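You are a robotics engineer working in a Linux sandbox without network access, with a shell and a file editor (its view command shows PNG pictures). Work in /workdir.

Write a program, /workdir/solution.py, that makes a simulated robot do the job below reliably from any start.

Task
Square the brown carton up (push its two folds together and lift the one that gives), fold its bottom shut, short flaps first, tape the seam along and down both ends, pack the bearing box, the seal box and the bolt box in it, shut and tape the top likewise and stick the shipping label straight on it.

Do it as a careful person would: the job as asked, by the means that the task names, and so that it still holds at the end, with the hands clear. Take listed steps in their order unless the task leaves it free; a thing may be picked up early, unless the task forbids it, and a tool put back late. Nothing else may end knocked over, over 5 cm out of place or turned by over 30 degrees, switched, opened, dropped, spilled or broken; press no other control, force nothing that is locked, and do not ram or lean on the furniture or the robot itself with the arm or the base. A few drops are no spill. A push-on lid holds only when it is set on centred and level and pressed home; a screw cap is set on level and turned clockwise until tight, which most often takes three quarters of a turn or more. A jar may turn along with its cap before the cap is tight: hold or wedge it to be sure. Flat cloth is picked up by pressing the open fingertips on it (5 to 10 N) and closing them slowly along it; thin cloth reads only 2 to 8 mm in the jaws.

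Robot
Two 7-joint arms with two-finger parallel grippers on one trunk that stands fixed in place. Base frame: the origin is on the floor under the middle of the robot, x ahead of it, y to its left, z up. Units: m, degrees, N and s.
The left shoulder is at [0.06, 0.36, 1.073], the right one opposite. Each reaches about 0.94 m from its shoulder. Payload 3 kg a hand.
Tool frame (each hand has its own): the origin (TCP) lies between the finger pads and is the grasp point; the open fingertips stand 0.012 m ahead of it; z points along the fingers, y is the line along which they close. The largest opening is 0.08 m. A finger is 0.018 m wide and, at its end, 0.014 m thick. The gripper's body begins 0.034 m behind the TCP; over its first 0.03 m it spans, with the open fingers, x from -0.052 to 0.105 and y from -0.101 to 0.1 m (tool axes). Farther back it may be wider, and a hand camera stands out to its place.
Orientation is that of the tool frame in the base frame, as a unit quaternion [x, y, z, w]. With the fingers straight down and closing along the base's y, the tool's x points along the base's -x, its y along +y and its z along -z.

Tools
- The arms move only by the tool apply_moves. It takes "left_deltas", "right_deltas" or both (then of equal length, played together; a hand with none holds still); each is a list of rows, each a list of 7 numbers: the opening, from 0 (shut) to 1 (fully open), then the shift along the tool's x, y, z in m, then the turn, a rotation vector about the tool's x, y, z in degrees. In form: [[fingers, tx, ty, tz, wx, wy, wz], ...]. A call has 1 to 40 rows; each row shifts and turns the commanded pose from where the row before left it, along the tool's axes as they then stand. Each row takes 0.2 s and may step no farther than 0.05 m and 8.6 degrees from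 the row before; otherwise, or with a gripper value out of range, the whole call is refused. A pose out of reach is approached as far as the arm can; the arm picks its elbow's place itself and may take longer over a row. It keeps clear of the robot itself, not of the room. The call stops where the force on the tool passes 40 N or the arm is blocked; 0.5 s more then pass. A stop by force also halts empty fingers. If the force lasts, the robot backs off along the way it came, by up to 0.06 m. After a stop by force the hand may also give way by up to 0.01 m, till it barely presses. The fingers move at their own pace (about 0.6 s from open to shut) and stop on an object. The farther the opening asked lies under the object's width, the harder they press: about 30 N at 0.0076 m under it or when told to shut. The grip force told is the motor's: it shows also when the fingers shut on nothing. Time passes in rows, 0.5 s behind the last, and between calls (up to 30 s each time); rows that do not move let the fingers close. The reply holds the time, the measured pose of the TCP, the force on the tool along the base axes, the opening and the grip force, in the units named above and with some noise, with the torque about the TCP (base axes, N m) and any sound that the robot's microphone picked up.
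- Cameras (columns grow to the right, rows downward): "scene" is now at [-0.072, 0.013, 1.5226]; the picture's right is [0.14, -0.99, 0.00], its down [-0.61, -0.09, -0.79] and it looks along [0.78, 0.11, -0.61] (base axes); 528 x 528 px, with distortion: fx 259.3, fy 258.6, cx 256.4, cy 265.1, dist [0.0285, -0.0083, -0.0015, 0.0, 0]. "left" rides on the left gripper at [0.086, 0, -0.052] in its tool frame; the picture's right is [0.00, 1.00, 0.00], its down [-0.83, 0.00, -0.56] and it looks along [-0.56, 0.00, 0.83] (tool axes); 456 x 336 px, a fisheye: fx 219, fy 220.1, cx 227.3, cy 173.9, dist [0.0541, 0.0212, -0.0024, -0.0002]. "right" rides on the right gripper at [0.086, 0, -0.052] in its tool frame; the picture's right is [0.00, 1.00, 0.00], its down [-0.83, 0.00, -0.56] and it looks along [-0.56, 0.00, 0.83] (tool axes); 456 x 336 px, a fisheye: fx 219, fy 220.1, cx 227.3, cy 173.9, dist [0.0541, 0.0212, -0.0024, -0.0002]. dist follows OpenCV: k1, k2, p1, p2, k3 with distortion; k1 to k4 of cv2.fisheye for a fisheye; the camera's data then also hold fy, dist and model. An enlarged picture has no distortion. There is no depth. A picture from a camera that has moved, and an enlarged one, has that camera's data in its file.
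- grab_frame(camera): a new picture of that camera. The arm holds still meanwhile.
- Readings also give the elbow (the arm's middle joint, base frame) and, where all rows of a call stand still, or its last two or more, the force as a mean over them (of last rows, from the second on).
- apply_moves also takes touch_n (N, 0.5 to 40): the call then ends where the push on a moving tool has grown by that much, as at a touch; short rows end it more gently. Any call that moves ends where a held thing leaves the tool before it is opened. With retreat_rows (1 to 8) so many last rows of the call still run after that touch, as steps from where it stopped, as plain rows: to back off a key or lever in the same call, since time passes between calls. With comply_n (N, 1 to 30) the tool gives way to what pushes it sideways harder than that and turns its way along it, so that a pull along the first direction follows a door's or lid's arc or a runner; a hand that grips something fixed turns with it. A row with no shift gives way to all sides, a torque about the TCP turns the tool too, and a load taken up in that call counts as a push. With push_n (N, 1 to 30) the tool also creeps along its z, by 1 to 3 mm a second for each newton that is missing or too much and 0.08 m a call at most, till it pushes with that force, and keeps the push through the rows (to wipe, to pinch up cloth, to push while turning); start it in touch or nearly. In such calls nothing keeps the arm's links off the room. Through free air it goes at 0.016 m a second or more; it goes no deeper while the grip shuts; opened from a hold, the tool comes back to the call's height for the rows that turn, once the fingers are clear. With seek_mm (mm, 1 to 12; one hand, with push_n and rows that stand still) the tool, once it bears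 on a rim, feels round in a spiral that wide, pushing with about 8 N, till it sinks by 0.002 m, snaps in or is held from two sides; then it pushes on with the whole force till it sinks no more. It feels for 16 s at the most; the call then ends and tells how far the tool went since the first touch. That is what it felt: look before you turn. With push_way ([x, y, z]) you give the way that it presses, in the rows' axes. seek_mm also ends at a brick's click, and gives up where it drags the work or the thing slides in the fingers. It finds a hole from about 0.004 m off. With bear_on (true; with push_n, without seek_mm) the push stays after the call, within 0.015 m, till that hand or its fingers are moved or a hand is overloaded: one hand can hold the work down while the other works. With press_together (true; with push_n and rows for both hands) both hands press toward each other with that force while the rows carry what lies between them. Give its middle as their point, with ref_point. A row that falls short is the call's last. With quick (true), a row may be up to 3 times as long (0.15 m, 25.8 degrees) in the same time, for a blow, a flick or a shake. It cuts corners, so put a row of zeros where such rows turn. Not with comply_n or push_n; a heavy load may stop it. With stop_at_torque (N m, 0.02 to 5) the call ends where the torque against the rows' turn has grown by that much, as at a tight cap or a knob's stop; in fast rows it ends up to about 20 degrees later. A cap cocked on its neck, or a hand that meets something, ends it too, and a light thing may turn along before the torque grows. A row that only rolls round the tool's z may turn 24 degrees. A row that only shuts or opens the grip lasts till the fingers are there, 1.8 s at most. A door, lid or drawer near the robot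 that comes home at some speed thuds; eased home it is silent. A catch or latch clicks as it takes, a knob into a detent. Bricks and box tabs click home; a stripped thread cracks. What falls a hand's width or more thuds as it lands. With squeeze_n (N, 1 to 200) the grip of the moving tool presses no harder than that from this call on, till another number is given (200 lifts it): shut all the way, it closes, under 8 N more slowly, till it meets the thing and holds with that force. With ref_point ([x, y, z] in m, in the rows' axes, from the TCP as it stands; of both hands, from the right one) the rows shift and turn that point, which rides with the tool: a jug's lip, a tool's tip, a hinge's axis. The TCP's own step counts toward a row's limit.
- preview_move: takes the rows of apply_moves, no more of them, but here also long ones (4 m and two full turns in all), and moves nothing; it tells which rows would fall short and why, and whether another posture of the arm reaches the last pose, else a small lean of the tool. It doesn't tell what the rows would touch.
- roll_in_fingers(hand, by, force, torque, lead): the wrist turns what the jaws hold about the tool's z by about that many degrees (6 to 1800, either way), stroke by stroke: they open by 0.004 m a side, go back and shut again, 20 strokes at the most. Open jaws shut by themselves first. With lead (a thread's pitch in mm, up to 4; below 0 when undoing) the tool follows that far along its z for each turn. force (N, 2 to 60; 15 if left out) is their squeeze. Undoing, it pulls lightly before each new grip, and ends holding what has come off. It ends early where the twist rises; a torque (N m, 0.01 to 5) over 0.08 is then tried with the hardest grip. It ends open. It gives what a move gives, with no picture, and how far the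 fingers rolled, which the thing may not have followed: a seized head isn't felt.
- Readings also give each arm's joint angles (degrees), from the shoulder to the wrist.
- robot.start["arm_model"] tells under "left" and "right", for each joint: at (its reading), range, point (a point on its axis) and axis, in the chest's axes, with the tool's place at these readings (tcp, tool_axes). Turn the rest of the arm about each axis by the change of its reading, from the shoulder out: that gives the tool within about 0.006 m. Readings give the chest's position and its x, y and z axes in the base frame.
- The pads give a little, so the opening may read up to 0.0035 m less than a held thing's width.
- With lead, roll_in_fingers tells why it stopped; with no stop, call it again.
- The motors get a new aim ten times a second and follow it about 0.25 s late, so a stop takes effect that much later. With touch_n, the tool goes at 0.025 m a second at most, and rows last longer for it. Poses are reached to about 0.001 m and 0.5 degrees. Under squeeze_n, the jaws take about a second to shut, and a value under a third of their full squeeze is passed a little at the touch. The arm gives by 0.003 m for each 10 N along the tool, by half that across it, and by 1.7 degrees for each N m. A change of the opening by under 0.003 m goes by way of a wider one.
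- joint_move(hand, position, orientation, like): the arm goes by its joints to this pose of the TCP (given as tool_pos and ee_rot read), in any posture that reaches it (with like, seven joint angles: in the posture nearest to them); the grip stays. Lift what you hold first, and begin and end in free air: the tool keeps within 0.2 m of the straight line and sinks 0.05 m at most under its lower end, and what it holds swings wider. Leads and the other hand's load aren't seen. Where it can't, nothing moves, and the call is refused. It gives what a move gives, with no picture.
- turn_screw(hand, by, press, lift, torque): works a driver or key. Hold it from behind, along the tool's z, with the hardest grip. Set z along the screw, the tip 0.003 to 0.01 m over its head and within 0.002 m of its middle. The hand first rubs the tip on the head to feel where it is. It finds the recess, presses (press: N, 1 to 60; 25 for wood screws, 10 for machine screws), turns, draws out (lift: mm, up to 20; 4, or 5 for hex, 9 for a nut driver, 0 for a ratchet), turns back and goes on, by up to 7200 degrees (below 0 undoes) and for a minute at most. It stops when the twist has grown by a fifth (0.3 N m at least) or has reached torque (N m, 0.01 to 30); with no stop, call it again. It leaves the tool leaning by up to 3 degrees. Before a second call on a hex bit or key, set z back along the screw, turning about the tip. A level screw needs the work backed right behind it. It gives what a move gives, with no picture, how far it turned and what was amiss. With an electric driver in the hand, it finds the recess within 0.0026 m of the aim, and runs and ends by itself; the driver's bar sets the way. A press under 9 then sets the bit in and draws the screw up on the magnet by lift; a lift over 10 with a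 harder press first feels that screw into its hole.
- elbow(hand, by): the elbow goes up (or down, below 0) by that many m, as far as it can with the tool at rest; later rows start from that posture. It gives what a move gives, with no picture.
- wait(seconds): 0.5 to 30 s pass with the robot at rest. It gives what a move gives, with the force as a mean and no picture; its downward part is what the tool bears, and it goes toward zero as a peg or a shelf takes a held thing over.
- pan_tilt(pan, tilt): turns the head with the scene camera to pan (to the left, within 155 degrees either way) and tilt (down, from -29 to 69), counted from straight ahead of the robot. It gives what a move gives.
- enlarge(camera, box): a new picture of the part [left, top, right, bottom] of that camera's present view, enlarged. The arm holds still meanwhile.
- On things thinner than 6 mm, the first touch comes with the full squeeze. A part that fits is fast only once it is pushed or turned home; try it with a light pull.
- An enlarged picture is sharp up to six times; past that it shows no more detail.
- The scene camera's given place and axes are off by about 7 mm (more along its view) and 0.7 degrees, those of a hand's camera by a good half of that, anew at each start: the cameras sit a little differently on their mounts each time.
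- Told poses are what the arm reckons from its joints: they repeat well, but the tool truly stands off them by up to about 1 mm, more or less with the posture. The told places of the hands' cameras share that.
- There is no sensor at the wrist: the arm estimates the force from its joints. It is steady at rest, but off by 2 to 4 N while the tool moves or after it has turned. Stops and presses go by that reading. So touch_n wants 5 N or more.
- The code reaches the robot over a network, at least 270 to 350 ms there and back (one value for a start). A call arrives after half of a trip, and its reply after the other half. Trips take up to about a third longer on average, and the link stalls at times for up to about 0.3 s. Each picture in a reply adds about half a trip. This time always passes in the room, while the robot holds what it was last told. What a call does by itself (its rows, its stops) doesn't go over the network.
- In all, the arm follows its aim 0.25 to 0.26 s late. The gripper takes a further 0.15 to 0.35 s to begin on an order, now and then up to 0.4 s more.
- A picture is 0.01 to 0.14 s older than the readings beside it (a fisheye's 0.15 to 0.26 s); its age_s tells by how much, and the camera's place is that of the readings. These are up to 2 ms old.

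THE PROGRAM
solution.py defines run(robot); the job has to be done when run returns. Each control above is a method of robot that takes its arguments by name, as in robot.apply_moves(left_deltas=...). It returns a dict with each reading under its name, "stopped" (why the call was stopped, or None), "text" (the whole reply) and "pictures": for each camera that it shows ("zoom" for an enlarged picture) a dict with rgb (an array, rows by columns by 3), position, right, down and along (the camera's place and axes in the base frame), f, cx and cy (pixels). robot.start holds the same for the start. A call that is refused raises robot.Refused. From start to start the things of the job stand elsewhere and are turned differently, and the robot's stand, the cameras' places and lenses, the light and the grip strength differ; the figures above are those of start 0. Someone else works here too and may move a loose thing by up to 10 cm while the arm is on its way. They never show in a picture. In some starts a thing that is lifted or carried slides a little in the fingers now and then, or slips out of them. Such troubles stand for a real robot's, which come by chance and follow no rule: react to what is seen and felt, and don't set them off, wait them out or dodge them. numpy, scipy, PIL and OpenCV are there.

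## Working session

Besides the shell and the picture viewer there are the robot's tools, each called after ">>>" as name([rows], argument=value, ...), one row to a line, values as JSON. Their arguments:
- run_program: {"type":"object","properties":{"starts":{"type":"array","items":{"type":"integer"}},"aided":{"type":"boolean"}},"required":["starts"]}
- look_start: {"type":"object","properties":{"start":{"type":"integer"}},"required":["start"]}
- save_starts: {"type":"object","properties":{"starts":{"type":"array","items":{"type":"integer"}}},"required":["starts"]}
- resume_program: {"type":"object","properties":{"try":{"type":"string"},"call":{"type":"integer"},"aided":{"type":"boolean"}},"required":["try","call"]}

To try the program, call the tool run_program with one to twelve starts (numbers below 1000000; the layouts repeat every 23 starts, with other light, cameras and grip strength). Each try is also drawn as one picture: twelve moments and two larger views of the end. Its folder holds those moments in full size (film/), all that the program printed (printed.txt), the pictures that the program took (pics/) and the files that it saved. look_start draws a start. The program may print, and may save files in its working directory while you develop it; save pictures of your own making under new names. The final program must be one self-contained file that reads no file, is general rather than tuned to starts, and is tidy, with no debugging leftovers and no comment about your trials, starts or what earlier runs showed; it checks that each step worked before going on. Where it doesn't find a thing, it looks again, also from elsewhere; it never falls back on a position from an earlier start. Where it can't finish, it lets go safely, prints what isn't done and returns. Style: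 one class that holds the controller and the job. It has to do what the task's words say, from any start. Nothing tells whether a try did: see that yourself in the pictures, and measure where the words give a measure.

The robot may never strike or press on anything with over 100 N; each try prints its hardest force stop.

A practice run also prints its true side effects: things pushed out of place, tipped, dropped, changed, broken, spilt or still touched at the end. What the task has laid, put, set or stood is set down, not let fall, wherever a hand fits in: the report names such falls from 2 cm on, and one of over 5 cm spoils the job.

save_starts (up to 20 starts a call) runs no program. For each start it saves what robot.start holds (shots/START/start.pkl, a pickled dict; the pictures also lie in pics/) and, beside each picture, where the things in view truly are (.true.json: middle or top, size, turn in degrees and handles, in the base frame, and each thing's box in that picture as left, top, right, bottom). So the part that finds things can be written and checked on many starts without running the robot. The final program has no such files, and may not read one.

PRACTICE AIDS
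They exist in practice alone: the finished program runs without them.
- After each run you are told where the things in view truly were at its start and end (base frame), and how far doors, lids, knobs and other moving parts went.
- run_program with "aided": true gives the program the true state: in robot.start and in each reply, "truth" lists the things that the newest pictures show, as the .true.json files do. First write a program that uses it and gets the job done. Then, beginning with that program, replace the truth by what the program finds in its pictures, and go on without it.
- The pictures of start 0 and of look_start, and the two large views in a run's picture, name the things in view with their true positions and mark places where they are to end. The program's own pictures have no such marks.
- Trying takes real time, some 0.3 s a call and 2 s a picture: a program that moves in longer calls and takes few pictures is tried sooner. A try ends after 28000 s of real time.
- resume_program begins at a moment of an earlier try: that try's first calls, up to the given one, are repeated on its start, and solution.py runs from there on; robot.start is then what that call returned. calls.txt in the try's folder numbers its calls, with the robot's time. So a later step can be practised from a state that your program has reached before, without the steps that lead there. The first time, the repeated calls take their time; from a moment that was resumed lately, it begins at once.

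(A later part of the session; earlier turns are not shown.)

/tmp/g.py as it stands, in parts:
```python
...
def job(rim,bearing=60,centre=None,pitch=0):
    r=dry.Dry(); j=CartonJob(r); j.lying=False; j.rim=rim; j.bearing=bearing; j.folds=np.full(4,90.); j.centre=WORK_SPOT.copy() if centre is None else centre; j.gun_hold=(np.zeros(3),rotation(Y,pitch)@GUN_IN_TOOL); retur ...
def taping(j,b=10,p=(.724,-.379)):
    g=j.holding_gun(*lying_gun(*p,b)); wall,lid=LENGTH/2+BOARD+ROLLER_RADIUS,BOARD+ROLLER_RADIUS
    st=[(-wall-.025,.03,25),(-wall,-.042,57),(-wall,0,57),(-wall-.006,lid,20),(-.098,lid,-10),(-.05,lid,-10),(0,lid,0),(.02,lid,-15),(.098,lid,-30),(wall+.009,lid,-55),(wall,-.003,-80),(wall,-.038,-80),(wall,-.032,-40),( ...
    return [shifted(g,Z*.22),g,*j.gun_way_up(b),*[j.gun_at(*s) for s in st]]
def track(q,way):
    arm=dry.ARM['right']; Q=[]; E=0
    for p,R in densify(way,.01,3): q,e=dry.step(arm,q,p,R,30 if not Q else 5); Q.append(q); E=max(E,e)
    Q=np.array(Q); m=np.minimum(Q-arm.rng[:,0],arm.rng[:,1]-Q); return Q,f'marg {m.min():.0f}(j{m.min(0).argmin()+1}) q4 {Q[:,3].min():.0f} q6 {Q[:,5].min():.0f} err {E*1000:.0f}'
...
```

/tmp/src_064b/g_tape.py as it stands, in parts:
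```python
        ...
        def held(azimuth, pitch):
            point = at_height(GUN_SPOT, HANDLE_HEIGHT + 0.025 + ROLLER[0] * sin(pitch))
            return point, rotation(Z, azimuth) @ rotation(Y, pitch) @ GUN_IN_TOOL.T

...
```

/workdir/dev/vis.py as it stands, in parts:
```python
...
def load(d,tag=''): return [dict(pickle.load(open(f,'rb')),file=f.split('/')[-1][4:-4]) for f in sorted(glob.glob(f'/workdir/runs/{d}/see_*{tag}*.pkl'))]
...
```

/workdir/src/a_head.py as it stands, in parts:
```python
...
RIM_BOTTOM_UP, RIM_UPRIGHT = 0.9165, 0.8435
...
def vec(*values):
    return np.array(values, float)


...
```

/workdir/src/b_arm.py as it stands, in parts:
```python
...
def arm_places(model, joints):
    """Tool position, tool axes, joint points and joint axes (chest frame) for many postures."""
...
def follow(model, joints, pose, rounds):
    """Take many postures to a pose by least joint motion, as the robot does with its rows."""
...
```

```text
truly, parts that move: brown carton back bottom flap turns from 90 (shut) to 0 (open) degrees: 0 at the start, 0 to 0 on the way, 0 at the end; brown carton front bottom flap turns from 90 (shut) to 0 (open) degrees: 0 at the start, 0 to 0 on the way, 0 at the end; brown carton left bottom flap turns from 90 (shut) to 0 (open) degrees: 0 at the start, 0 to 0 on the way, 0 at the end; brown carton back wall turns from 90 (shut) to 0 (open) degrees: 178 at the start, 178 to 178 on the way, 178 at the end; brown carton left wall turns from 90 (shut) to 0 (open) degrees: 2 at the start, 2 to 2 on the way, 2 at the end; brown carton back top flap turns from 90 (shut) to 0 (open) degrees: 0 at the start, 0 to 0 on the way, 0 at the end; brown carton front top flap turns from 90 (shut) to 0 (open) degrees: 0 at the start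, 0 to 0 on the way, 0 at the end; brown carton left top flap turns from 90 (shut) to 0 (open) degrees: 0 at the start, 0 to 0 on the way, 0 at the end
eback (most recent call last):
  File "solution.py", line 721, in call
    reply = getattr(self.robot, control)(**arguments)
           ~~~~~~~~~~~~^^
Refused: it found no way there; nothing moved

The above exception was the direct cause of the following exception:

Traceback (most recent call last):
  File "solution.py", line 1836, in calibrate
    try: super().calibrate()
         ~~~~~~~~~~~~~~~~~^^
  File "solution.py", line 905, in calibrate
    self.park()
    ~~~~~~~~~^^
  File "solution.py", line 829, in park
    self.swing_to(hand, (at_height(WORK_SPOT + side * distance, self.rim + 0.25), leaning(side, 8)),
    ~~~~~~~~~~~~~^^^^^^^^^^^^^^^^^^^^^^^^^^^^^^^^^^^^^^^^^^^^^^^^^^^^^^^^^^^^^^^^^^^^^^^^^^^^^^^^^^^
  File "solution.py", line 1791, in swing_to
    super().swing_to(hand, pose, posture)
    ~~~~~~~~~~~~~~~~^^^^^^^^^^^^^^^^^^^^^
  File "solution.py", line 783, in swing_to
    reply = self.call("joint_move", hand=hand, position=pose[0].tolist(),
  File "solution.py", line 1758, in call
    r = super().call(control, **kw); s.take(r)
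  File "solution.py", line 723, in call
    raise RuntimeError(f"{control} was refused: {refusal}") from refusal
RuntimeError: joint_move was refused: it found no way there; nothing moved

During handling of the above exception, another exception occurred:

Traceback (most recent call last):
  File "solution.py", line 1866, in run
    try: EXPERIMENT[i](job) if i in EXPERIMENT else job.persist(*step)
                                                    ~~~~~~~~~~~^^^^^^^
  File "solution.py", line 862, in persist
    action()
    ~~~~~~^^
  File "solution.py", line 1837, in calibrate
    finally: log(f'    CAL a{FITS[-1][1]:.2f}', *[np.round(m * vec(1e3, 1e3, 1e3, 57.3, 57.3, 57.3), 1) for m in s.mounts.values()])
                             ~~~~^^^^
IndexError: list index out of range

start 74: the program ran to its end; ended at 1173 s after 533 calls; force stops 0; side effects: none; picture: runs/068_start74/film.png
truly, at the start (base frame, m): brown carton middle [0.667, 0.054, 0.742], turned -71.0 degrees; bearing box middle [0.779, 0.391, 0.752], turned -92.0 degrees; brown carton inside top [0.625, 0.04, 0.818], turned -71.0 degrees; seal box middle [0.748, 0.278, 0.75], turned -64.0 degrees; bolt box middle [0.908, 0.168, 0.757], turned -105.0 degrees; shipping label middle [0.917, 0.313, 0.815], turned -101.0 degrees; brown carton back bottom flap middle [0.631, -0.116, 0.751], turned to 0.0 degrees (shut 90.0, open 0.0); brown carton front bottom flap middle [0.583, 0.026, 0.742], turned to 0.0 degrees (shut 90.0, open 0.0); brown carton left bottom flap middle [0.577, 0.056, 0.748], turned to 0.0 degrees (shut 90.0, open 0.0); brown carton back wall middle [0.715, -0.088, 0.751], turned to 178.0 degrees (shut 90.0, open 0.0); brown carton left wall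 middle [0.657, 0.083, 0.748], turned to 2.0 degrees (shut 90.0, open 0.0); brown carton left top flap middle [0.738, 0.11, 0.748], turned to 0.0 degrees (shut 90.0, open 0.0); brown carton back top flap middle [0.799, -0.059, 0.751], turned to 0.0 degrees (shut 90.0, open 0.0); brown carton front top flap middle [0.751, 0.083, 0.742], turned to 0.0 degrees (shut 90.0, open 0.0)
truly, at the end (base frame, m): brown carton middle [0.625, -0.131, 0.792], turned 150.0 degrees; shipping label middle [0.676, -0.033, 0.845], turned -120.0 degrees; brown carton left top flap middle [0.72, -0.098, 0.839], turned to 89.7 degrees (shut 90.0, open 0.0); brown carton front top flap middle [0.644, -0.098, 0.843], turned to 90.0 degrees (shut 90.0, open 0.0); brown carton right top flap middle [0.602, -0.027, 0.839], turned to 89.7 degrees (shut 90.0, open 0.0); brown carton back top flap middle [0.678, -0.028, 0.843], turned to 90.0 degrees (shut 90.0, open 0.0); brown carton left wall middle [0.753, -0.116, 0.792], turned to 87.5 degrees (shut 90.0, open 0.0); brown carton right wall middle [0.568, -0.009, 0.792], turned to 87.5 degrees (shut 90.0, open 0.0); brown carton back wall middle [0.697, 0.005, 0.792], turned to 92.5 degrees (shut 90.0, open 0.0); blue tape gun middle [0.797, -0.341, 0.769], turned 6.0 degrees
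truly, parts that move: brown carton back bottom flap turns from 90 (shut) to 0 (open) degrees: 0 at the start, 0 to 90.3 on the way, 90 at the end; brown carton front bottom flap turns from 90 (shut) to 0 (open) degrees: 0 at the start, 0 to 90.4 on the way, 90 at the end; brown carton left bottom flap turns from 90 (shut) to 0 (open) degrees: 0 at the start, 0 to 110.1 on the way, 89.7 at the end; brown carton back wall turns from 90 (shut) to 0 (open) degrees: 178 at the start, 45 to 178 on the way, 92.5 at the end; brown carton left wall turns from 90 (shut) to 0 (open) degrees: 2 at the start, 2 to 135 on the way, 87.5 at the end; brown carton left top flap turns from 90 (shut) to 0 (open) degrees: 0 at the start, -75.2 to 106.5 on the way, 89.7 at the end; brown carton back top flap turns from 90 (shut) to 0 (open) degrees: 0 at the start, -78.2 to 90.3 on the way, 90 at the end; brown carton front top flap turns from 90 (shut) to 0 (open) degrees: 0 at the start, -78 to 90.4 on the way, 90 at the end

start 75: the program ran to its end; ended at 1186 s after 511 calls; force stops 0; side effects: none; picture: runs/068_start75/film.png
truly, at the start (base frame, m): brown carton middle [0.667, 0.03, 0.742], turned -77.0 degrees; bearing box middle [0.671, 0.323, 0.752], turned -65.0 degrees; brown carton inside top [0.624, 0.02, 0.818], turned -77.0 degrees; seal box middle [0.788, 0.245, 0.75], turned -123.0 degrees; bolt box middle [0.917, 0.191, 0.757], turned -104.0 degrees; shipping label middle [0.787, 0.389, 0.815], turned -85.0 degrees; brown carton back bottom flap middle [0.615, -0.136, 0.751], turned to 0.0 degrees (shut 90.0, open 0.0); brown carton front bottom flap middle [0.581, 0.009, 0.742], turned to 0.0 degrees (shut 90.0, open 0.0); brown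 carton left bottom flap middle [0.578, 0.04, 0.748], turned to 0.0 degrees (shut 90.0, open 0.0); brown carton back wall middle [0.702, -0.116, 0.751], turned to 178.0 degrees (shut 90.0, open 0.0); label feeder middle [0.813, 0.391, 0.777], turned -85.0 degrees; brown carton left wall middle [0.66, 0.059, 0.748], turned to 2.0 degrees (shut 90.0, open 0.0); brown carton back top flap middle [0.788, -0.095, 0.751], turned to 0.0 degrees (shut 90.0, open 0.0); brown carton front top flap middle [0.754, 0.051, 0.742], turned to 0.0 degrees (shut 90.0, open 0.0); brown carton left top flap middle [0.743, 0.079, 0.748], turned to 0.0 degrees (shut 90.0, open 0.0)
truly, at the end (base frame, m): brown carton middle [0.621, -0.131, 0.792], turned 150.0 degrees; shipping label middle [0.674, -0.03, 0.845], turned -120.0 degrees; brown carton left top flap middle [0.716, -0.098, 0.839], turned to 89.7 degrees (shut 90.0, open 0.0); brown carton right top flap middle [0.598, -0.027, 0.839], turned to 89.7 degrees (shut 90.0, open 0.0); brown carton front top flap middle [0.64, -0.097, 0.843], turned to 89.9 degrees (shut 90.0, open 0.0); brown carton back top flap middle [0.674, -0.027, 0.843], turned to 89.9 degrees (shut 90.0, open 0.0); brown carton left wall middle [0.75, -0.116, 0.792], turned to 87.6 degrees (shut 90.0, open 0.0); brown carton right wall middle [0.564, -0.009, 0.792], turned to 87.6 degrees (shut 90.0, open 0.0); brown carton back wall middle [0.693, 0.006, 0.792], turned to 92.4 degrees (shut 90.0, open 0.0); blue tape gun middle [0.801, -0.37, 0.769], turned 25.0 degrees
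truly, parts that move: brown carton back bottom flap turns from 90 (shut) to 0 (open) degrees: 0 at the start, -0.1 to 90.3 on the way, 89.9 at the end; brown carton front bottom flap turns from 90 (shut) to 0 (open) degrees: 0 at the start, -0.2 to 90.4 on the way, 89.9 at the end; brown carton left bottom flap turns from 90 (shut) to 0 (open) degrees: 0 at the start, 0 to 108.7 on the way, 89.7 at the end; brown carton back wall turns from 90 (shut) to 0 (open) degrees: 178 at the start, 45 to 178 on the way, 92.4 at the end; brown carton left wall turns from 90 (shut) to 0 (open) degrees: 2 at the start, 2 to 135 on the way, 87.6 at the end; brown carton back top flap turns from 90 (shut) to 0 (open) degrees: 0 at the start, -78.7 to 90.3 on the way, 89.9 at the end; brown carton front top flap turns from 90 (shut) to 0 (open) degrees: 0 at the start, -78.3 to 90.4 on the way, 89.9 at the end; brown carton left top flap turns from 90 (shut) to 0 (open) degrees: 0 at the start, -75 to 107.4 on the way, 89.7 at the end

start 76: the program ran to its end; ended at 1192 s after 522 calls; force stops 0; side effects: none; picture: runs/068_start76/film.png
truly, at the start (base frame, m): brown carton middle [0.725, 0.025, 0.742], turned -94.0 degrees; bearing box middle [0.659, 0.328, 0.752], turned -95.0 degrees; brown carton inside top [0.68, 0.029, 0.818], turned -94.0 degrees; seal box middle [0.658, 0.219, 0.75], turned -99.0 degrees; bolt box middle [0.922, 0.163, 0.757], turned -95.0 degrees; shipping label middle [0.751, 0.272, 0.815], turned -81.0 degrees; brown carton back bottom flap middle [0.624, -0.118, 0.751], turned to 0.0 degrees (shut 90.0, open 0.0); brown carton back wall middle [0.713, -0.124, 0.751], turned to 178.0 degrees (shut 90.0, open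 0.0); brown carton back top flap middle [0.802, -0.131, 0.751], turned to 0.0 degrees (shut 90.0, open 0.0); label feeder middle [0.777, 0.276, 0.777], turned -81.0 degrees; blue tape gun middle [0.81, -0.353, 0.769], turned 2.0 degrees; brown carton front bottom flap middle [0.636, 0.032, 0.742], turned to 0.0 degrees (shut 90.0, open 0.0); brown carton left bottom flap middle [0.642, 0.062, 0.748], turned to 0.0 degrees (shut 90.0, open 0.0); brown carton left wall middle [0.727, 0.055, 0.748], turned to 2.0 degrees (shut 90.0, open 0.0); brown carton front top flap middle [0.813, 0.018, 0.742], turned to 0.0 degrees (shut 90.0, open 0.0); brown carton left top flap middle [0.812, 0.049, 0.748], turned to 0.0 degrees (shut 90.0, open 0.0)
truly, at the end (base frame, m): brown carton middle [0.623, -0.131, 0.793], turned 150.0 degrees; shipping label middle [0.675, -0.035, 0.845], turned -120.0 degrees; brown carton left top flap middle [0.718, -0.098, 0.839], turned to 89.7 degrees (shut 90.0, open 0.0); brown carton right top flap middle [0.6, -0.027, 0.839], turned to 89.7 degrees (shut 90.0, open 0.0); brown carton front top flap middle [0.642, -0.098, 0.843], turned to 90.0 degrees (shut 90.0, open 0.0); brown carton back top flap middle [0.675, -0.028, 0.843], turned to 90.0 degrees (shut 90.0, open 0.0); brown carton left wall middle [0.751, -0.116, 0.792], turned to 87.6 degrees (shut 90.0, open 0.0); brown carton right wall middle [0.566, -0.01, 0.792], turned to 87.6 degrees (shut 90.0, open 0.0); brown carton back wall middle [0.694, 0.005, 0.792], turned to 92.4 degrees (shut 90.0, open 0.0); blue tape gun middle [0.81, -0.354, 0.769], turned 2.0 degrees; label feeder middle [0.777, 0.276, 0.777], turned -81.0 degrees
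truly, parts that move: brown carton back bottom flap turns from 90 (shut) to 0 (open) degrees: 0 at the start, 0 to 90.3 on the way, 89.9 at the end; brown carton back wall turns from 90 (shut) to 0 (open) degrees: 178 at the start, 45 to 178 on the way, 92.4 at the end; brown carton back top flap turns from 90 (shut) to 0 (open) degrees: 0 at the start, -77.2 to 90.3 on the way, 90 at the end; brown carton front bottom flap turns from 90 (shut) to 0 (open) degrees: 0 at the start, 0 to 90.4 on the way, 89.9 at the end; brown carton left bottom flap turns from 90 (shut) to 0 (open) degrees: 0 at the start, 0 to 110.7 on the way, 89.7 at the end; brown carton left wall turns from 90 (shut) to 0 (open) degrees: 2 at the start, 2 to 135 on the way, 87.6 at the end; brown carton front top flap turns from 90 (shut) to 0 (open) degrees: 0 at the start, -77.4 to 90.4 on the way, 90 at the end; brown carton left top flap turns from 90 (shut) to 0 (open) degrees: 0 at the start, -75.6 to 107.1 on the way, 89.7 at the end

start 77: the program ran to its end; ended at 1196 s after 527 calls; force stops 0; side effects: none; picture: runs/068_start77/film.png
truly, at the start (base frame, m): brown carton middle [0.73, 0.06, 0.742], turned -90.0 degrees; bearing box middle [0.65, 0.34, 0.752], turned -93.0 degrees; brown carton inside top [0.685, 0.06, 0.818], turned -90.0 degrees; seal box middle [0.66, 0.24, 0.75], turned -86.0 degrees; bolt box middle [0.91, 0.175, 0.757], turned -93.0 degrees; shipping label middle [0.815, 0.335, 0.815], turned -90.0 degrees; brown carton back bottom flap middle [0.641, -0.09, 0.751], turned to 0.0 degrees (shut 90.0, open 0.0); brown carton back wall middle [0.73, -0.09, 0.751], turned to 178.0 degrees (shut 90.0, open 0.0); brown carton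 front bottom flap middle [0.641, 0.06, 0.742], turned to 0.0 degrees (shut 90.0, open 0.0); label feeder middle [0.841, 0.335, 0.777], turned -90.0 degrees; brown carton left bottom flap middle [0.645, 0.09, 0.748], turned to 0.0 degrees (shut 90.0, open 0.0); brown carton back top flap middle [0.819, -0.09, 0.751], turned to 0.0 degrees (shut 90.0, open 0.0); brown carton left wall middle [0.73, 0.09, 0.748], turned to 2.0 degrees (shut 90.0, open 0.0); blue tape gun middle [0.754, -0.356, 0.769], turned 10.0 degrees
truly, at the end (base frame, m): brown carton middle [0.624, -0.133, 0.793], turned 150.0 degrees; shipping label middle [0.675, -0.033, 0.845], turned -120.0 degrees; brown carton left top flap middle [0.719, -0.101, 0.839], turned to 89.7 degrees (shut 90.0, open 0.0); brown carton front top flap middle [0.643, -0.1, 0.843], turned to 90.0 degrees (shut 90.0, open 0.0); brown carton right top flap middle [0.601, -0.029, 0.839], turned to 89.7 degrees (shut 90.0, open 0.0); brown carton back top flap middle [0.677, -0.03, 0.843], turned to 90.0 degrees (shut 90.0, open 0.0); brown carton left wall middle [0.753, -0.118, 0.792], turned to 87.8 degrees (shut 90.0, open 0.0); brown carton right wall middle [0.568, -0.012, 0.792], turned to 87.8 degrees (shut 90.0, open 0.0); brown carton back wall middle [0.696, 0.003, 0.792], turned to 92.2 degrees (shut 90.0, open 0.0); blue tape gun middle [0.754, -0.356, 0.769], turned 11.0 degrees
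truly, parts that move: brown carton back bottom flap turns from 90 (shut) to 0 (open) degrees: 0 at the start, 0 to 90.3 on the way, 89.9 at the end; brown carton back wall turns from 90 (shut) to 0 (open) degrees: 178 at the start, 45 to 178 on the way, 92.2 at the end; brown carton front bottom flap turns from 90 (shut) to 0 (open) degrees: 0 at the start, 0 to 90.4 on the way, 89.9 at the end; brown carton left bottom flap turns from 90 (shut) to 0 (open) degrees: 0 at the start, 0 to 107.7 on the way, 89.7 at the end; brown carton back top flap turns from 90 (shut) to 0 (open) degrees: 0 at the start, -77.6 to 90.3 on the way, 90 at the end; brown carton left wall turns from 90 (shut) to 0 (open) degrees: 2 at the start, 2 to 135 on the way, 87.8 at the end; brown carton right bottom flap turns from 90 (shut) to 0 (open) degrees: -0 at the start, -0 to 111.3 on the way, 89.7 at the end; brown carton left top flap turns from 90 (shut) to 0 (open) degrees: 0 at the start, -75.5 to 107.4 on the way, 89.7 at the end

start 78: the program ran to its end; ended at 1229 s after 533 calls; force stops 0; side effects: none; picture: runs/068_start78/film.png
truly, at the start (base frame, m): brown carton middle [0.73, 0.06, 0.742], turned -90.0 degrees; bearing box middle [0.65, 0.34, 0.752], turned -93.0 degrees; brown carton inside top [0.685, 0.06, 0.818], turned -90.0 degrees; seal box middle [0.66, 0.24, 0.75], turned -86.0 degrees; bolt box middle [0.91, 0.175, 0.757], turned -93.0 degrees; shipping label middle [0.815, 0.335, 0.815], turned -90.0 degrees; brown carton back bottom flap middle [0.641, -0.09, 0.751], turned to 0.0 degrees (shut 90.0, open 0.0); brown carton back wall middle [0.73, -0.09, 0.751], turned to 178.0 degrees (shut 90.0, open 0.0); brown carton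 front bottom flap middle [0.641, 0.06, 0.742], turned to 0.0 degrees (shut 90.0, open 0.0); label feeder middle [0.841, 0.335, 0.777], turned -90.0 degrees; brown carton left bottom flap middle [0.645, 0.09, 0.748], turned to 0.0 degrees (shut 90.0, open 0.0); brown carton left wall middle [0.73, 0.09, 0.748], turned to 2.0 degrees (shut 90.0, open 0.0); brown carton back top flap middle [0.819, -0.09, 0.751], turned to 0.0 degrees (shut 90.0, open 0.0); blue tape gun middle [0.754, -0.356, 0.769], turned 10.0 degrees; brown carton front top flap middle [0.819, 0.06, 0.742], turned to 0.0 degrees (shut 90.0, open 0.0); brown carton left top flap middle [0.815, 0.09, 0.748], turned to 0.0 degrees (shut 90.0, open 0.0)
truly, at the end (base frame, m): brown carton middle [0.624, -0.132, 0.793], turned 150.0 degrees; shipping label middle [0.674, -0.031, 0.845], turned -120.0 degrees; brown carton left top flap middle [0.718, -0.1, 0.839], turned to 89.7 degrees (shut 90.0, open 0.0); brown carton front top flap middle [0.643, -0.099, 0.843], turned to 90.0 degrees (shut 90.0, open 0.0); brown carton right top flap middle [0.601, -0.028, 0.839], turned to 89.7 degrees (shut 90.0, open 0.0); brown carton back top flap middle [0.676, -0.029, 0.843], turned to 90.0 degrees (shut 90.0, open 0.0); brown carton left wall middle [0.752, -0.118, 0.792], turned to 87.5 degrees (shut 90.0, open 0.0); brown carton right wall middle [0.567, -0.01, 0.792], turned to 87.5 degrees (shut 90.0, open 0.0); brown carton back wall middle [0.695, 0.004, 0.792], turned to 92.5 degrees (shut 90.0, open 0.0); blue tape gun middle [0.754, -0.354, 0.769], turned 12.0 degrees
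truly, parts that move: brown carton back bottom flap turns from 90 (shut) to 0 (open) degrees: 0 at the start, 0 to 90.3 on the way, 89.9 at the end; brown carton back wall turns from 90 (shut) to 0 (open) degrees: 178 at the start, 45 to 178 on the way, 92.5 at the end; brown carton front bottom flap turns from 90 (shut) to 0 (open) degrees: 0 at the start, 0 to 90.4 on the way, 89.9 at the end; brown carton left bottom flap turns from 90 (shut) to 0 (open) degrees: 0 at the start, 0 to 108.9 on the way, 89.7 at the end; brown carton left wall turns from 90 (shut) to 0 (open) degrees: 2 at the start, 2 to 135 on the way, 87.5 at the end; brown carton back top flap turns from 90 (shut) to 0 (open) degrees: 0 at the start, -77.7 to 90.3 on the way, 90 at the end; brown carton front top flap turns from 90 (shut) to 0 (open) degrees: 0 at the start, -78.2 to 90.4 on the way, 90 at the end; brown carton left top flap turns from 90 (shut) to 0 (open) degrees: 0 at the start, -74.8 to 107.2 on the way, 89.7 at the end
```

```bash
cd /workdir; cat runs/068_start73/log.txt | cut -c1-200; cat runs/068_start73/calls.txt; for s in 69 32; do echo "--- $s"; grep -B7 -A7 SETBACK runs/068_start$s/log.txt | cut -c1-210; done; grep -c "no way there" runs/06*/log.txt | grep -v ":0"
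```

```text
== 0 calibrating the cameras t=0.0
  park:826             t3 | l [ 515  368 1086] e[ 0.1  0.1 -0.3] F[ 0  0 -1] o80 | r [ 483  -39 1086] e[-0.6 -0.2 -0.2] F[ 1  1 -1] o80 w2.0[0.0,0.0,0.0,None]
1 1.5 s pan_tilt
2 2.9 s apply_moves
--- 69
  slide_by_flap:1185   t203 | r [586 -63 976] e[-0.1  0.3 -0.1] F[-1  0  0] o3 w89.3[0.8,0.0,66.0,64.2]
  slide_by_flap:1186   t207 | r [ 622 -126  978] e[ 0.  -0.2  0.1] F[-3  0 -1] o3 w87.5[0.7,0.0,66.0,64.2]
  slide_by_flap:1187   t208 | r [ 622 -126  978] e[-0.1 -0.1  0.1] F[-2  0 -1] o40 w87.5[0.7,0.0,66.0,64.1]
  park:826             t210 | r [ 622 -126 1087] e[-0.3  0.   0.2] F[-2  0 -2] o40 w87.5[0.7,0.0,66.0,64.1]
  park:834             t214 | r [ 712 -222 1167] e[-0.  -0.   0.3] F[-2 -1 -1] o80 w87.5[0.7,0.0,66.0,64.1]
    SEE 12 carton [660 -63  59  92   2  -1  64  64] a0.81 err [ 1. -2. -1.  2.  1. -1. -2. -0.] cpu 1.3
  fold_long_flap:1244  jm left [ -5  29  40  79 -19  78 -86]
SETBACK RuntimeError('joint_move was refused: it found no way there; nothing moved') {'left': [-5, 29, 40, 79, -19, 78, -86], 'right': [0, 22, 12, 76, 3, 84, -97]}
  withdraw:849         t220 | r [ 713 -222 1166] e[ 0.1 -0.1  0. ] F[-2 -1 -2] o80 w87.5[0.7,0.0,66.0,64.1]
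  withdraw:850         t221 | r [ 713 -224 1205] e[-0.3  0.1 -1. ] F[-2 -1  0] o80 w87.5[0.7,0.0,66.0,64.1]
  withdraw:849         t222 | l [ 684   77 1107] e[ 0.  -0.1  0.2] F[ 4 -2  1] o80 w87.5[0.7,0.0,66.0,64.1]
  withdraw:850         t224 | l [ 684   78 1146] e[ 0.1  0.3 -0.7] F[ 4 -2  0] o80 w87.5[0.7,0.0,66.0,64.1]
    SEE 13 carton [660 -63  59  92   2  -1  65  70] a0.80 err [ 1. -2. -1.  2.  1. -1. -1.  5.] cpu 1.3
  fold_long_flap:1244  jm left [ -6  29  40  80 -19  78 -86]
  fold_long_flap:1244  jm right [ 88  23 -92 116  58  62 -88]
--- 32
      TEXT ['heard: rip, rip']
      TEXT ['heard: rip, rip']
      TEXT ['heard: rip, rip']
  tape_seam:1481       t378 | r [ 522   18 1096] e[-0.5 -0.4  1.6] F[-4 -6  6] o22 w87.4[90.3,90.3,90.0,90.0]
    HEARD 6 {'rip'} [60  0  4] [-34  19  -2]
      TEXT ['right hand out of reach, approached as far as the arm can: row 3 (row 3: joint 3, 5 at its end (1 is at the shoulder); short by 0.006 m and 1.0 degrees)']
  round_corner:1447    t388 | r [401  88 982] e[0. 0. 0.] F[-3 -5  1] o22 w87.4[90.3,90.3,90.0,90.0]
SETBACK RuntimeError('a pose was out of reach') {'left': [-13, 59, 54, 76, -10, 64, -91], 'right': [-114, -7, 163, 148, 164, 66, -70]}
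      TEXT ['heard: snap']
  lay_gun_down:1421    t399 | r [ 721 -377  779] e[1.8 2.2 0.4] F[ 2  0 -2] o22 w87.4[90.2,90.2,89.9,89.9]
  lay_gun_down:1422    t400 | r [ 721 -378  770] e[1.9 1.1 0.3] F[ 3  1 -2] o22 w87.4[90.2,90.2,89.9,89.9]
  lay_gun_down:1423    t401 | r [ 721 -378  769] e[ 1.6  1.4 -0.3] F[ 3  1 -1] o56 w87.4[90.2,90.2,89.9,89.9]
  lay_gun_down:1425    t403 | r [ 721 -378  867] e[ 1.2  1.7 -0.6] F[ 1  0 -1] o56 w87.4[90.2,90.2,89.9,89.9]
  withdraw:849         t404 | r [ 721 -378  867] e[ 1.6  1.6 -0.5] F[1 1 0] o68 w87.4[90.2,90.2,89.9,89.9]
  withdraw:850         t406 | r [ 722 -378  908] e[1.4 1.1 0.1] F[ 4 -1  0] o68 w87.4[90.2,90.2,89.9,89.9]
runs/063_start7/log.txt:6
runs/068_start69/log.txt:1
```

>>> save_starts(starts=[73])

```text
shots/73: start.pkl, pics/000_scene.true.json, pics/000_right.true.json, pics/000_left.true.json
```

```bash
cd /workdir; grep -m1 -B4 -A1 "no way there" runs/063_start7/log.txt | cut -c1-200; echo; grep -h -E "HANDLE|plan right.*|grip_gun.*jm" runs/068_start32/log.txt | cut -c1-110; echo; for d in runs/068*; do echo $d $(grep -h -B1 "grip_gun.*jm" $d/log.txt | grep plan | sed 's/plan right//; s/cpu.*//'); done;  python3 - <<'E'
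import pickle,glob,numpy as np
for f in sorted(glob.glob('/workdir/shots/*/start.pkl')):
    s=pickle.load(open(f,'rb')); print(f.split('/')[3],np.round(s['left_tool_pos'],2),np.round(s['right_tool_pos'],2),end=' | ')
E
cat /tmp/g.py | cut -c1-250
```

```text
  park:782             t489 | r [ 713 -222 1166] e[ 0.2 -0.1 -0.5] F[ 3 -2  0] o80 
    SEE 23 carton [690 -67  71  91  88  89  90  89] a0.92 err [ 0.  0. -0.  1. -2. -1.  0. -1.] cpu 1.1
    COVER tape 0.925
    COVER tape 0.700
SETBACK RuntimeError('joint_move was refused: it found no way there; nothing moved') {'left': [4, -4, 20, 110, 6, 67, -37], 'right': [0, 22, 13, 76, 3, 84, -97]}
  withdraw:797         t493 | r [ 713 -222 1166] e[ 0.2 -0.1 -0.5] F[ 3 -2  0] o80 

    plan right [-26  32  31  89 -18  71  -2] margin 14 cpu 0.4
  grip_gun:1329        jm right [-25  32  29  89 -17  71  -2]
    HANDLE 17 [-4.1 -1.6  4. ] a0.98 [59.  -0.5  2.9] [-34.   17.   -2.1]
    plan right [-22  30  26  90 -15  70  -4] margin 13 cpu 0.3
  grip_gun:1329        jm right [-21  30  24  90 -14  70  -5]
    HANDLE 23 [-4.8 -0.9  3.6] a0.99 [58.4  0.6  3.7] [-34.6  18.2  -1.8]
    plan right [-17  29  19  91 -11  69  -7] margin 18 cpu 0.5
  grip_gun:1329        jm right [-16  29  18  91 -11  69  -7]
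    HANDLE 75 [-2.4 -0.5  5.1] a0.99 [61.3 -0.1  3.1] [-32.   17.2  -0.5]

runs/068_start32 [-26 32 31 89 -18 71 -2] margin 14 [-22 30 26 90 -15 70 -4] margin 13 [-17 29 19 91 -11 69 -7] margin 18
runs/068_start52 [-13 41 15 71 -13 76 -22] margin 14 [-17 42 22 70 -18 77 -20] margin 18
runs/068_start69 [-6 59 9 39 -8 90 -1] margin 11 [ -8 58 15 41 -13 90 0] margin 15
runs/068_start70 [-18 44 30 69 -24 78 -24] margin 13 [-14 43 23 69 -20 77 -27] margin 17
runs/068_start71 [-17 51 24 55 -19 84 0] margin 12 [-11 58 18 41 -16 90 -3] margin 17
runs/068_start72 [-22 38 30 80 -19 75 0] margin 12 [-14 35 19 80 -12 73 -5] margin 17
runs/068_start73
runs/068_start74 [-20 40 28 75 -19 76 3] margin 14 [-15 39 22 75 -14 76 1] margin 17
runs/068_start75 [-18 42 24 71 -19 77 -19] margin 15 [-17 42 21 71 -17 77 -20] margin 17
runs/068_start76 [-19 43 27 70 -19 78 6] margin 12 [-13 41 18 70 -12 77 3] margin 18
runs/068_start77 [-21 31 25 89 -14 70 -4] margin 12 [-22 31 25 89 -15 70 -4] margin 18
runs/068_start78 [-21 31 25 89 -15 70 -4] margin 13 [-16 30 19 89 -11 70 -7] margin 17
0 [0.54 0.33 1.04] [ 0.51 -0.13  1.  ] | 1 [0.53 0.35 1.03] [ 0.66 -0.14  1.05] | 10 [0.48 0.39 0.99] [ 0.61 -0.13  1.02] | 11 [0.44 0.34 1.08] [ 0.61 -0.17  1.01] | 12 [0.5  0.41 1.  ] [ 0.48 -0.06  0.99] | 13 [0.44 0.36 1.06] [ 0.48 -0.06  0.98] | 14 [0.57 0.39 1.04] [ 0.48 -0.07  1.02] | 15 [0.44 0.32 1.03] [ 0.6  -0.11  1.08] | 16 [0.46 0.26 1.05] [ 0.51 -0.15  1.04] | 17 [0.56 0.35 1.02] [ 0.51 -0.15  1.07] | 18 [0.57 0.38 1.06] [ 0.41 -0.05  1.07] | 19 [0.43 0.29 1.07] [ 0.41 -0.06  1.06] | 2 [0.41 0.32 1.05] [ 0.55 -0.16  1.07] | 20 [0.53 0.33 1.04] [ 0.51 -0.09  0.99] | 21 [0.54 0.34 1.01] [ 0.6  -0.12  1.01] | 22 [0.5  0.39 1.06] [ 0.58 -0.11  0.98] | 3 [0.42 0.32 1.06] [ 0.54 -0.1   0.98] | 4 [0.53 0.34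 1.06] [ 0.48 -0.05  1.02] | 5 [0.52 0.44 0.98] [ 0.41 -0.04  1.06] | 6 [0.58 0.33 1.07] [ 0.48 -0.07  1.01] | 7 [0.5  0.28 1.08] [ 0.57 -0.2   1.03] | 73 [0.51 0.37 1.07] [ 0.48 -0.04  0.99] | 8 [0.56 0.33 1.06] [ 0.51 -0.11  0.99] | 9 [0.43 0.36 1.03] [ 0.52 -0.07  0.98] | import sys,runpy,os; sys.path.insert(0,'/workdir/dev'); import dry, numpy as np
os.chdir('/tmp'); G=runpy.run_path('/workdir/solution.py'); G=G['Dev'].move.__globals__; globals().update({k:v for k,v in G.items() if k[0]!='_'})
def job(rim,bearing=60,centre=None,pitch=0):
    r=dry.Dry(); j=CartonJob(r); j.lying=False; j.rim=rim; j.bearing=bearing; j.folds=np.full(4,90.); j.centre=WORK_SPOT.copy() if centre is None else centre; j.gun_hold=(np.zeros(3),rotation(Y,pitch)@GUN_IN_TOOL); return j
def taping(j,b=10,p=(.724,-.379)):
    g=j.holding_gun(*lying_gun(*p,b)); wall,lid=LENGTH/2+BOARD+ROLLER_RADIUS,BOARD+ROLLER_RADIUS
    st=[(-wall-.025,.03,25),(-wall,-.042,57),(-wall,0,57),(-wall-.006,lid,20),(-.098,lid,-10),(-.05,lid,-10),(0,lid,0),(.02,lid,-15),(.098,lid,-30),(wall+.009,lid,-55),(wall,-.003,-80),(wall,-.038,-80),(wall,-.032,-40),(wall+.04,-.032,-40)]
    return [shifted(g,Z*.22),g,*j.gun_way_up(b),*[j.gun_at(*s) for s in st]]
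def track(q,way):
    arm=dry.ARM['right']; Q=[]; E=0
    for p,R in densify(way,.01,3): q,e=dry.step(arm,q,p,R,30 if not Q else 5); Q.append(q); E=max(E,e)
    Q=np.array(Q); m=np.minimum(Q-arm.rng[:,0],arm.rng[:,1]-Q); return Q,f'marg {m.min():.0f}(j{m.min(0).argmin()+1}) q4 {Q[:,3].min():.0f} q6 {Q[:,5].min():.0f} err {E*1000:.0f}'
def gun_solids(j,pose):
    hp,ha=j.gun_hold; p=pose[0]+pose[1]@hp; A=pose[1]@ha
    return [(p+A@c,A,vec(*h)) for c,h in ((HANDLE,HANDLE_SIZE/2),((.07,.026,0),(.052,.052,.029)),((.15,-.02,0),(.039,.027,.029)))]
def room(j,way): return min(clearance(gun_solids(j,p)+hand_blocks(p,.022),j.carton_shape()) for p in densify(way,.02,6))*1000
def posture(j,way):
    j.state['right_joint angles']=[4,25,-6,84,2,83,-1]; return j.plan('right',way,least_bend=15)
```

```bash
cd /workdir; cat > /tmp/t.py <<'E'
exec(open('/tmp/g.py').read())
np.set_printoptions(linewidth=200,suppress=True)
for rim in (RIM_BOTTOM_UP,RIM_UPRIGHT):
  for pitch in (0,4):
    j=job(rim,59,vec(.66,-.064,0),pitch); way=taping(j,10,(.721,-.378))
    for q in ([-35,34,42,89,-24,73,3],[-25,32,29,89,-17,71,-2],[-21,30,24,90,-14,70,-5],[-16,29,18,91,-11,69,-7],[-5,28,4,91,-3,68,-12]):
        Q,t=track(np.array(q,float),way); k=Q[:,3].argmax(); print(rim,pitch,q[:3],t,'minq2',Q[:,1].min().round(),Q[k].round(),Q[-30].round())
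E
python3 /tmp/t.py; python3 - <<'E'
import pickle,glob,numpy as np
for d in ('068_start32','068_start77','068_start69','068_start70'):
    for f in sorted(glob.glob(f'/workdir/runs/{d}/see_*held.pkl')): print(d,np.round(pickle.load(open(f,'rb'))['state']['right_joint angles']))
E
```

```text
0.9165 0 [-35, 34, 42] marg 2(j2) q4 68 q6 -10 err 0 minq2 34.0 [-31.  34.  73. 144. 150.  54. -97.] [-46.  39.  88. 142. 150.  45. -79.]
0.9165 0 [-25, 32, 29] marg 11(j5) q4 66 q6 33 err 0 minq2 11.0 [-35.  13.  77. 145. 153.  59. -64.] [-45.  12.  87. 145. 152.  58. -56.]
0.9165 0 [-21, 30, 24] marg 0(j5) q4 66 q6 40 err 0 minq2 -21.0 [-63. -21. 111. 148. 164.  74. -52.] [-61.  -1. 103. 146. 155.  63. -46.]
0.9165 0 [-16, 29, 18] marg 0(j5) q4 66 q6 40 err 0 minq2 -22.0 [-59. -22. 107. 148. 164.  73. -48.] [-50.  -4.  92. 147. 156.  64. -44.]
0.9165 0 [-5, 28, 4] marg 9(j5) q4 67 q6 41 err 0 minq2 -3.0 [ -8.   4.  51. 146. 155.  63. -56.] [ -8.   0.  51. 146. 155.  63. -47.]
0.9165 4 [-35, 34, 42] marg 0(j2) q4 66 q6 -33 err 78 minq2 33.0 [-42.  79.  84. 147. -14. -33.  55.] [-41.  79.  82. 147. -18. -33.  51.]
0.9165 4 [-25, 32, 29] marg 0(j5) q4 65 q6 32 err 4 minq2 -14.0 [-70.  -9. 116. 147. 164.  65. -56.] [-59.   3. 103. 146. 159.  57. -52.]
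0.9165 4 [-21, 30, 24] marg 0(j5) q4 64 q6 38 err 4 minq2 -28.0 [-50. -14.  96. 147. 164.  65. -45.] [-42. -20.  88. 147. 164.  64. -32.]
0.9165 4 [-16, 29, 18] marg 4(j5) q4 64 q6 38 err 0 minq2 -11.0 [-34.  -5.  79. 146. 160.  60. -45.] [-34.  -5.  79. 146. 160.  60. -45.]
0.9165 4 [-5, 28, 4] marg 3(j5) q4 64 q6 39 err 0 minq2 -5.0 [ -3.   8.  48. 147. 161.  62. -71.] [ -4.  -1.  48. 146. 160.  59. -48.]
0.8435 0 [-35, 34, 42] marg 0(j2) q4 61 q6 -4 err 0 minq2 35.0 [-37.  57.  72. 140. 143.  47. -99.] [-40.  58.  75. 140. 143.  45. -94.]
0.8435 0 [-25, 32, 29] marg 18(j5) q4 59 q6 35 err 0 minq2 31.0 [-33.  35.  70. 143. 146.  57. -73.] [-30.  35.  68. 143. 146.  57. -76.]
0.8435 0 [-21, 30, 24] marg 16(j5) q4 59 q6 40 err 0 minq2 27.0 [-30.  27.  68. 144. 148.  60. -63.] [-25.  29.  64. 144. 147.  61. -71.]
0.8435 0 [-16, 29, 18] marg 15(j5) q4 59 q6 40 err 0 minq2 20.0 [-23.  20.  62. 144. 149.  63. -58.] [-19.  24.  58. 144. 149.  64. -67.]
0.8435 0 [-5, 28, 4] marg 12(j5) q4 59 q6 41 err 0 minq2 11.0 [ -5.  13.  45. 145. 152.  67. -52.] [ -3.  17.  44. 145. 151.  68. -60.]
0.8435 4 [-35, 34, 42] marg 1(j2) q4 58 q6 -9 err 0 minq2 33.0 [-33.  47.  70. 142. 150.  53. -95.] [-37.  48.  74. 142. 150.  50. -90.]
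0.8435 4 [-25, 32, 29] marg 11(j5) q4 57 q6 33 err 0 minq2 28.0 [-27.  29.  67. 144. 153.  59. -74.] [-27.  29.  67. 144. 153.  59. -74.]
0.8435 4 [-21, 30, 24] marg 9(j5) q4 57 q6 38 err 0 minq2 21.0 [-26.  21.  67. 145. 155.  60. -62.] [-22.  24.  62. 144. 154.  61. -70.]
0.8435 4 [-16, 29, 18] marg 8(j5) q4 57 q6 38 err 0 minq2 14.0 [-19.  16.  60. 145. 156.  62. -57.] [-16.  20.  57. 145. 156.  63. -66.]
0.8435 4 [-5, 28, 4] marg 6(j5) q4 57 q6 39 err 0 minq2 9.0 [ -1.  11.  43. 146. 157.  64. -52.] [  1.  14.  42. 145. 158.  66. -60.]
068_start32 [-60.  45.  68. 112.  90.  46.  35.]
068_start32 [-53.  37.  58. 112.  96.  54.  35.]
068_start32 [-45.  31.  47. 112. 101.  61.  36.]
068_start77 [-52.  36.  57. 112.  97.  55.  35.]
068_start77 [-56.  39.  62. 112.  94.  51.  35.]
068_start69 [-38.  27.  39. 112. 105.  64.  36.]
068_start69 [-47.  32.  50. 112. 101.  59.  35.]
068_start70 [-57.  41.  64. 112.  93.  50.  34.]
068_start70 [-48.  32.  52. 112. 100.  58.  35.]
```

```bash
cd /workdir; cat > /tmp/t.py <<'E'
exec(open('/tmp/g.py').read())
np.set_printoptions(linewidth=200,suppress=True)
M=dry.Dry().start['arm_model']['right']; C=vec(0,0,1.0731)
el=lambda q:(arm_places(M,np.array([q]))[2][0,3]+C).round(2)
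for rim in (RIM_BOTTOM_UP,RIM_UPRIGHT):
  for pitch in (0,4):
    j=job(rim,59,vec(.66,-.064,0),pitch); way=taping(j,10,(.721,-.378)); k=len(way)-8
    Q,t=track(np.array([-21,30,24,90,-14,70,-5.]),way[:k+1]); q=Q[-1]; print('mid',rim,pitch,q.round(),el(q))
    for d in (-10,0,10,20,30,40):
        q2=follow(M,np.array([q+vec(0,d,0,0,0,0,0)*1.5]),(way[k][0]-C,way[k][1]),20)[0][0]
        Q,t=track(q2,way[k:]); print('   ',q2.round(),el(q2),t,'minq2',Q[:,1].min().round(),'low elbow',min(el(x)[2] for x in Q))
E
python3 /tmp/t.py
```

```text
mid 0.9165 0 [-47.  34.  70. 117. 117.  43.  20.] [ 0.25 -0.45  1.32]
    [-45.  31.  66. 117. 118.  46.  22.] [ 0.25 -0.44  1.33] marg 0(j5) q4 117 q6 46 err 0 minq2 -20.0 low elbow 1.33
    [-47.  34.  70. 117. 117.  43.  20.] [ 0.25 -0.45  1.32] marg 0(j5) q4 117 q6 43 err 0 minq2 -21.0 low elbow 1.32
    [-50.  39.  74. 116. 115.  39.  18.] [ 0.26 -0.47  1.3 ] marg 0(j5) q4 116 q6 39 err 0 minq2 -22.0 low elbow 1.3
    [-52.  46.  79. 115. 113.  33.  15.] [ 0.27 -0.5   1.28] marg 11(j5) q4 115 q6 33 err 0 minq2 11.0 low elbow 1.28
    [-53.  53.  83. 114. 110.  28.  12.] [ 0.28 -0.52  1.26] marg 12(j5) q4 114 q6 28 err 0 minq2 18.0 low elbow 1.26
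    [-54.  61.  87. 114. 108.  21.   8.] [ 0.29 -0.53  1.22] marg 12(j5) q4 114 q6 21 err 0 minq2 24.0 low elbow 1.22
mid 0.9165 4 [-44.  29.  67. 116. 117.  42.  25.] [ 0.24 -0.43  1.33]
    [-42.  27.  64. 117. 118.  44.  26.] [ 0.24 -0.42  1.34] marg 0(j5) q4 117 q6 44 err 4 minq2 -24.0 low elbow 1.34
    [-44.  29.  67. 116. 117.  42.  25.] [ 0.24 -0.43  1.33] marg 0(j5) q4 116 q6 42 err 4 minq2 -28.0 low elbow 1.33
    [-47.  33.  71. 116. 115.  38.  23.] [ 0.25 -0.45  1.32] marg 0(j5) q4 116 q6 38 err 4 minq2 -14.0 low elbow 1.32
    [-50.  39.  76. 115. 113.  33.  20.] [ 0.26 -0.47  1.31] marg 0(j5) q4 115 q6 33 err 4 minq2 -14.0 low elbow 1.31
    [-52.  46.  81. 114. 111.  27.  17.] [ 0.27 -0.5   1.28] marg 0(j5) q4 114 q6 27 err 4 minq2 -14.0 low elbow 1.28
    [-53.  55.  86. 113. 108.  20.  13.] [ 0.28 -0.52  1.25] marg 5(j5) q4 113 q6 20 err 0 minq2 11.0 low elbow 1.25
mid 0.8435 0 [-43.  44.  65. 116. 115.  44.  12.] [ 0.29 -0.47  1.28]
    [-41.  41.  61. 117. 117.  47.  13.] [ 0.29 -0.46  1.29] marg 16(j5) q4 117 q6 47 err 0 minq2 24.0 low elbow 1.27
    [-43.  44.  65. 116. 115.  44.  12.] [ 0.29 -0.47  1.28] marg 16(j5) q4 116 q6 44 err 0 minq2 27.0 low elbow 1.27
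    [-46.  49.  69. 116. 113.  39.  10.] [ 0.29 -0.49  1.26] marg 17(j5) q4 116 q6 39 err 0 minq2 31.0 low elbow 1.26
    [-48.  55.  74. 115. 110.  34.   7.] [ 0.3  -0.51  1.24] marg 18(j5) q4 115 q6 34 err 0 minq2 35.0 low elbow 1.24
    [-50.  62.  78. 114. 108.  28.   4.] [ 0.31 -0.53  1.21] marg 19(j5) q4 114 q6 28 err 0 minq2 40.0 low elbow 1.21
    [-52.  70.  82. 114. 104.  22.   1.] [ 0.31 -0.55  1.17] marg 20(j5) q4 114 q6 22 err 0 minq2 45.0 low elbow 1.17
mid 0.8435 4 [-41.  40.  63. 116. 116.  42.  15.] [ 0.28 -0.46  1.29]
    [-39.  37.  59. 117. 117.  44.  17.] [ 0.28 -0.44  1.3 ] marg 9(j5) q4 117 q6 44 err 0 minq2 18.0 low elbow 1.28
    [-41.  40.  63. 116. 116.  42.  15.] [ 0.28 -0.46  1.29] marg 9(j5) q4 116 q6 42 err 0 minq2 21.0 low elbow 1.28
    [-44.  44.  67. 116. 114.  38.  13.] [ 0.29 -0.47  1.28] marg 10(j5) q4 116 q6 38 err 0 minq2 24.0 low elbow 1.27
    [-47.  50.  72. 115. 112.  33.  11.] [ 0.29 -0.49  1.26] marg 11(j5) q4 115 q6 33 err 0 minq2 28.0 low elbow 1.26
    [-49.  57.  77. 114. 109.  27.   8.] [ 0.3  -0.52  1.23] marg 11(j5) q4 114 q6 27 err 0 minq2 32.0 low elbow 1.23
    [-51.  65.  81. 113. 106.  20.   4.] [ 0.31 -0.53  1.2 ] marg 12(j5) q4 113 q6 20 err 0 minq2 37.0 low elbow 1.2
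```

```bash
cd /workdir; cat > /tmp/t.py <<'E'
exec(open('/tmp/g.py').read())
np.set_printoptions(linewidth=200,suppress=True)
M=dry.Dry().start['arm_model']['right']; C=vec(0,0,1.0731)
el=lambda q:(arm_places(M,np.array([q]))[2][0,3]+C).round(2)
for rim in (RIM_BOTTOM_UP,):
  for pitch in (0,4):
    j=job(rim,59,vec(.66,-.064,0),pitch); way=taping(j,10,(.721,-.378)); k=len(way)-10
    Q,t=track(np.array([-21,30,24,90,-14,70,-5.]),way[:k+1]); q=Q[-1]; print('corner',rim,pitch,q.round(),el(q))
    for d in (0,20,40):
        q2=follow(M,np.array([q+vec(0,d,0,0,0,0,0)*1.5]),(way[k][0]-C,way[k][1]),20)[0][0]
        Q,t=track(q2,way[k:]); print('   ',q2.round(),el(q2),t,'minq2',Q[:,1].min().round(),'low elbow',min(el(x)[2] for x in Q))
    Q,t=track(np.array([-21,30,24,90,-14,70,-5.]),way)
    for x in Q[-75::8]: print('      ',x.round(),el(x))
E
python3 /tmp/t.py; grep -l '"elbow"\|\.elbow(' dev/*.py | head -3;  grep -h "elbow" runs/037*/printed.txt runs/038*/printed.txt 2>/dev/null| head -5 | cut -c1-250; grep -n "elbow" dev/e2[23].py | cut -c1-250
```

```text
corner 0.9165 0 [-42.  38.  63. 107. 105.  43.  20.] [ 0.28 -0.46  1.3 ]
    [-42.  39.  63. 106. 105.  43.  20.] [ 0.28 -0.46  1.3 ] marg 0(j5) q4 107 q6 43 err 0 minq2 -21.0 low elbow 1.3
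    [-47.  47.  72. 106. 100.  35.  18.] [ 0.29 -0.49  1.27] marg 11(j5) q4 106 q6 33 err 0 minq2 11.0 low elbow 1.27
    [-51.  60.  82. 106.  90.  24.  17.] [ 0.3  -0.52  1.22] marg 12(j5) q4 106 q6 20 err 0 minq2 24.0 low elbow 1.22
       [-40.  42.  60. 102. 102.  42.  29.] [ 0.29 -0.46  1.28]
       [-45.  34.  67. 114. 112.  44.  15.] [ 0.26 -0.45  1.32]
       [-49.  30.  72. 122. 121.  45.  10.] [ 0.24 -0.44  1.34]
       [-53.  21.  80. 131. 131.  50.  -5.] [ 0.2  -0.41  1.36]
       [-62.  14.  95. 138. 141.  53. -16.] [ 0.16 -0.38  1.38]
       [-63.   9. 102. 144. 149.  57. -38.] [ 0.15 -0.35  1.39]
       [-62. -12. 107. 148. 159.  69. -48.] [ 0.09 -0.24  1.38]
       [-88. -20. 136. 147. 164.  77. -62.] [ 0.11 -0.19  1.35]
       [-93. -11. 133. 146. 156.  73. -39.] [ 0.13 -0.25  1.37]
       [-94.  -3. 133. 145. 153.  67. -24.] [ 0.13 -0.29  1.39]
corner 0.9165 4 [-40.  35.  60. 107. 105.  41.  24.] [ 0.27 -0.44  1.31]
    [-40.  35.  60. 107. 105.  41.  23.] [ 0.27 -0.44  1.31] marg 0(j5) q4 107 q6 41 err 4 minq2 -28.0 low elbow 1.31
    [-45.  42.  69. 106. 100.  34.  22.] [ 0.28 -0.47  1.29] marg 0(j5) q4 106 q6 33 err 4 minq2 -14.0 low elbow 1.29
    [-50.  55.  80. 106.  91.  23.  20.] [ 0.29 -0.51  1.24] marg 5(j5) q4 106 q6 19 err 0 minq2 12.0 low elbow 1.24
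       [-38.  38.  58. 102. 101.  41.  33.] [ 0.28 -0.45  1.29]
       [-43.  30.  64. 114. 113.  42.  18.] [ 0.25 -0.43  1.33]
       [-46.  24.  69. 122. 122.  44.  15.] [ 0.22 -0.42  1.35]
       [-51.  12.  77. 131. 134.  50.   1.] [ 0.17 -0.37  1.38]
       [-46. -14.  78. 140. 148.  62.   4.] [ 0.08 -0.26  1.38]
       [-41. -24.  82. 146. 159.  64. -13.] [ 0.02 -0.22  1.37]
       [-57. -11. 104. 147. 164.  65. -51.] [ 0.08 -0.25  1.38]
       [-115.  -14.  162.  147.  164.   73.  -70.] [ 0.15 -0.23  1.36]
       [-119.   -7.  161.  146.  158.   66.  -45.] [ 0.14 -0.27  1.38]
       [-120.   -1.  160.  145.  156.   61.  -26.] [ 0.13 -0.3   1.39]
dev/e19.py
dev/e21.py
dev/e9.py
```

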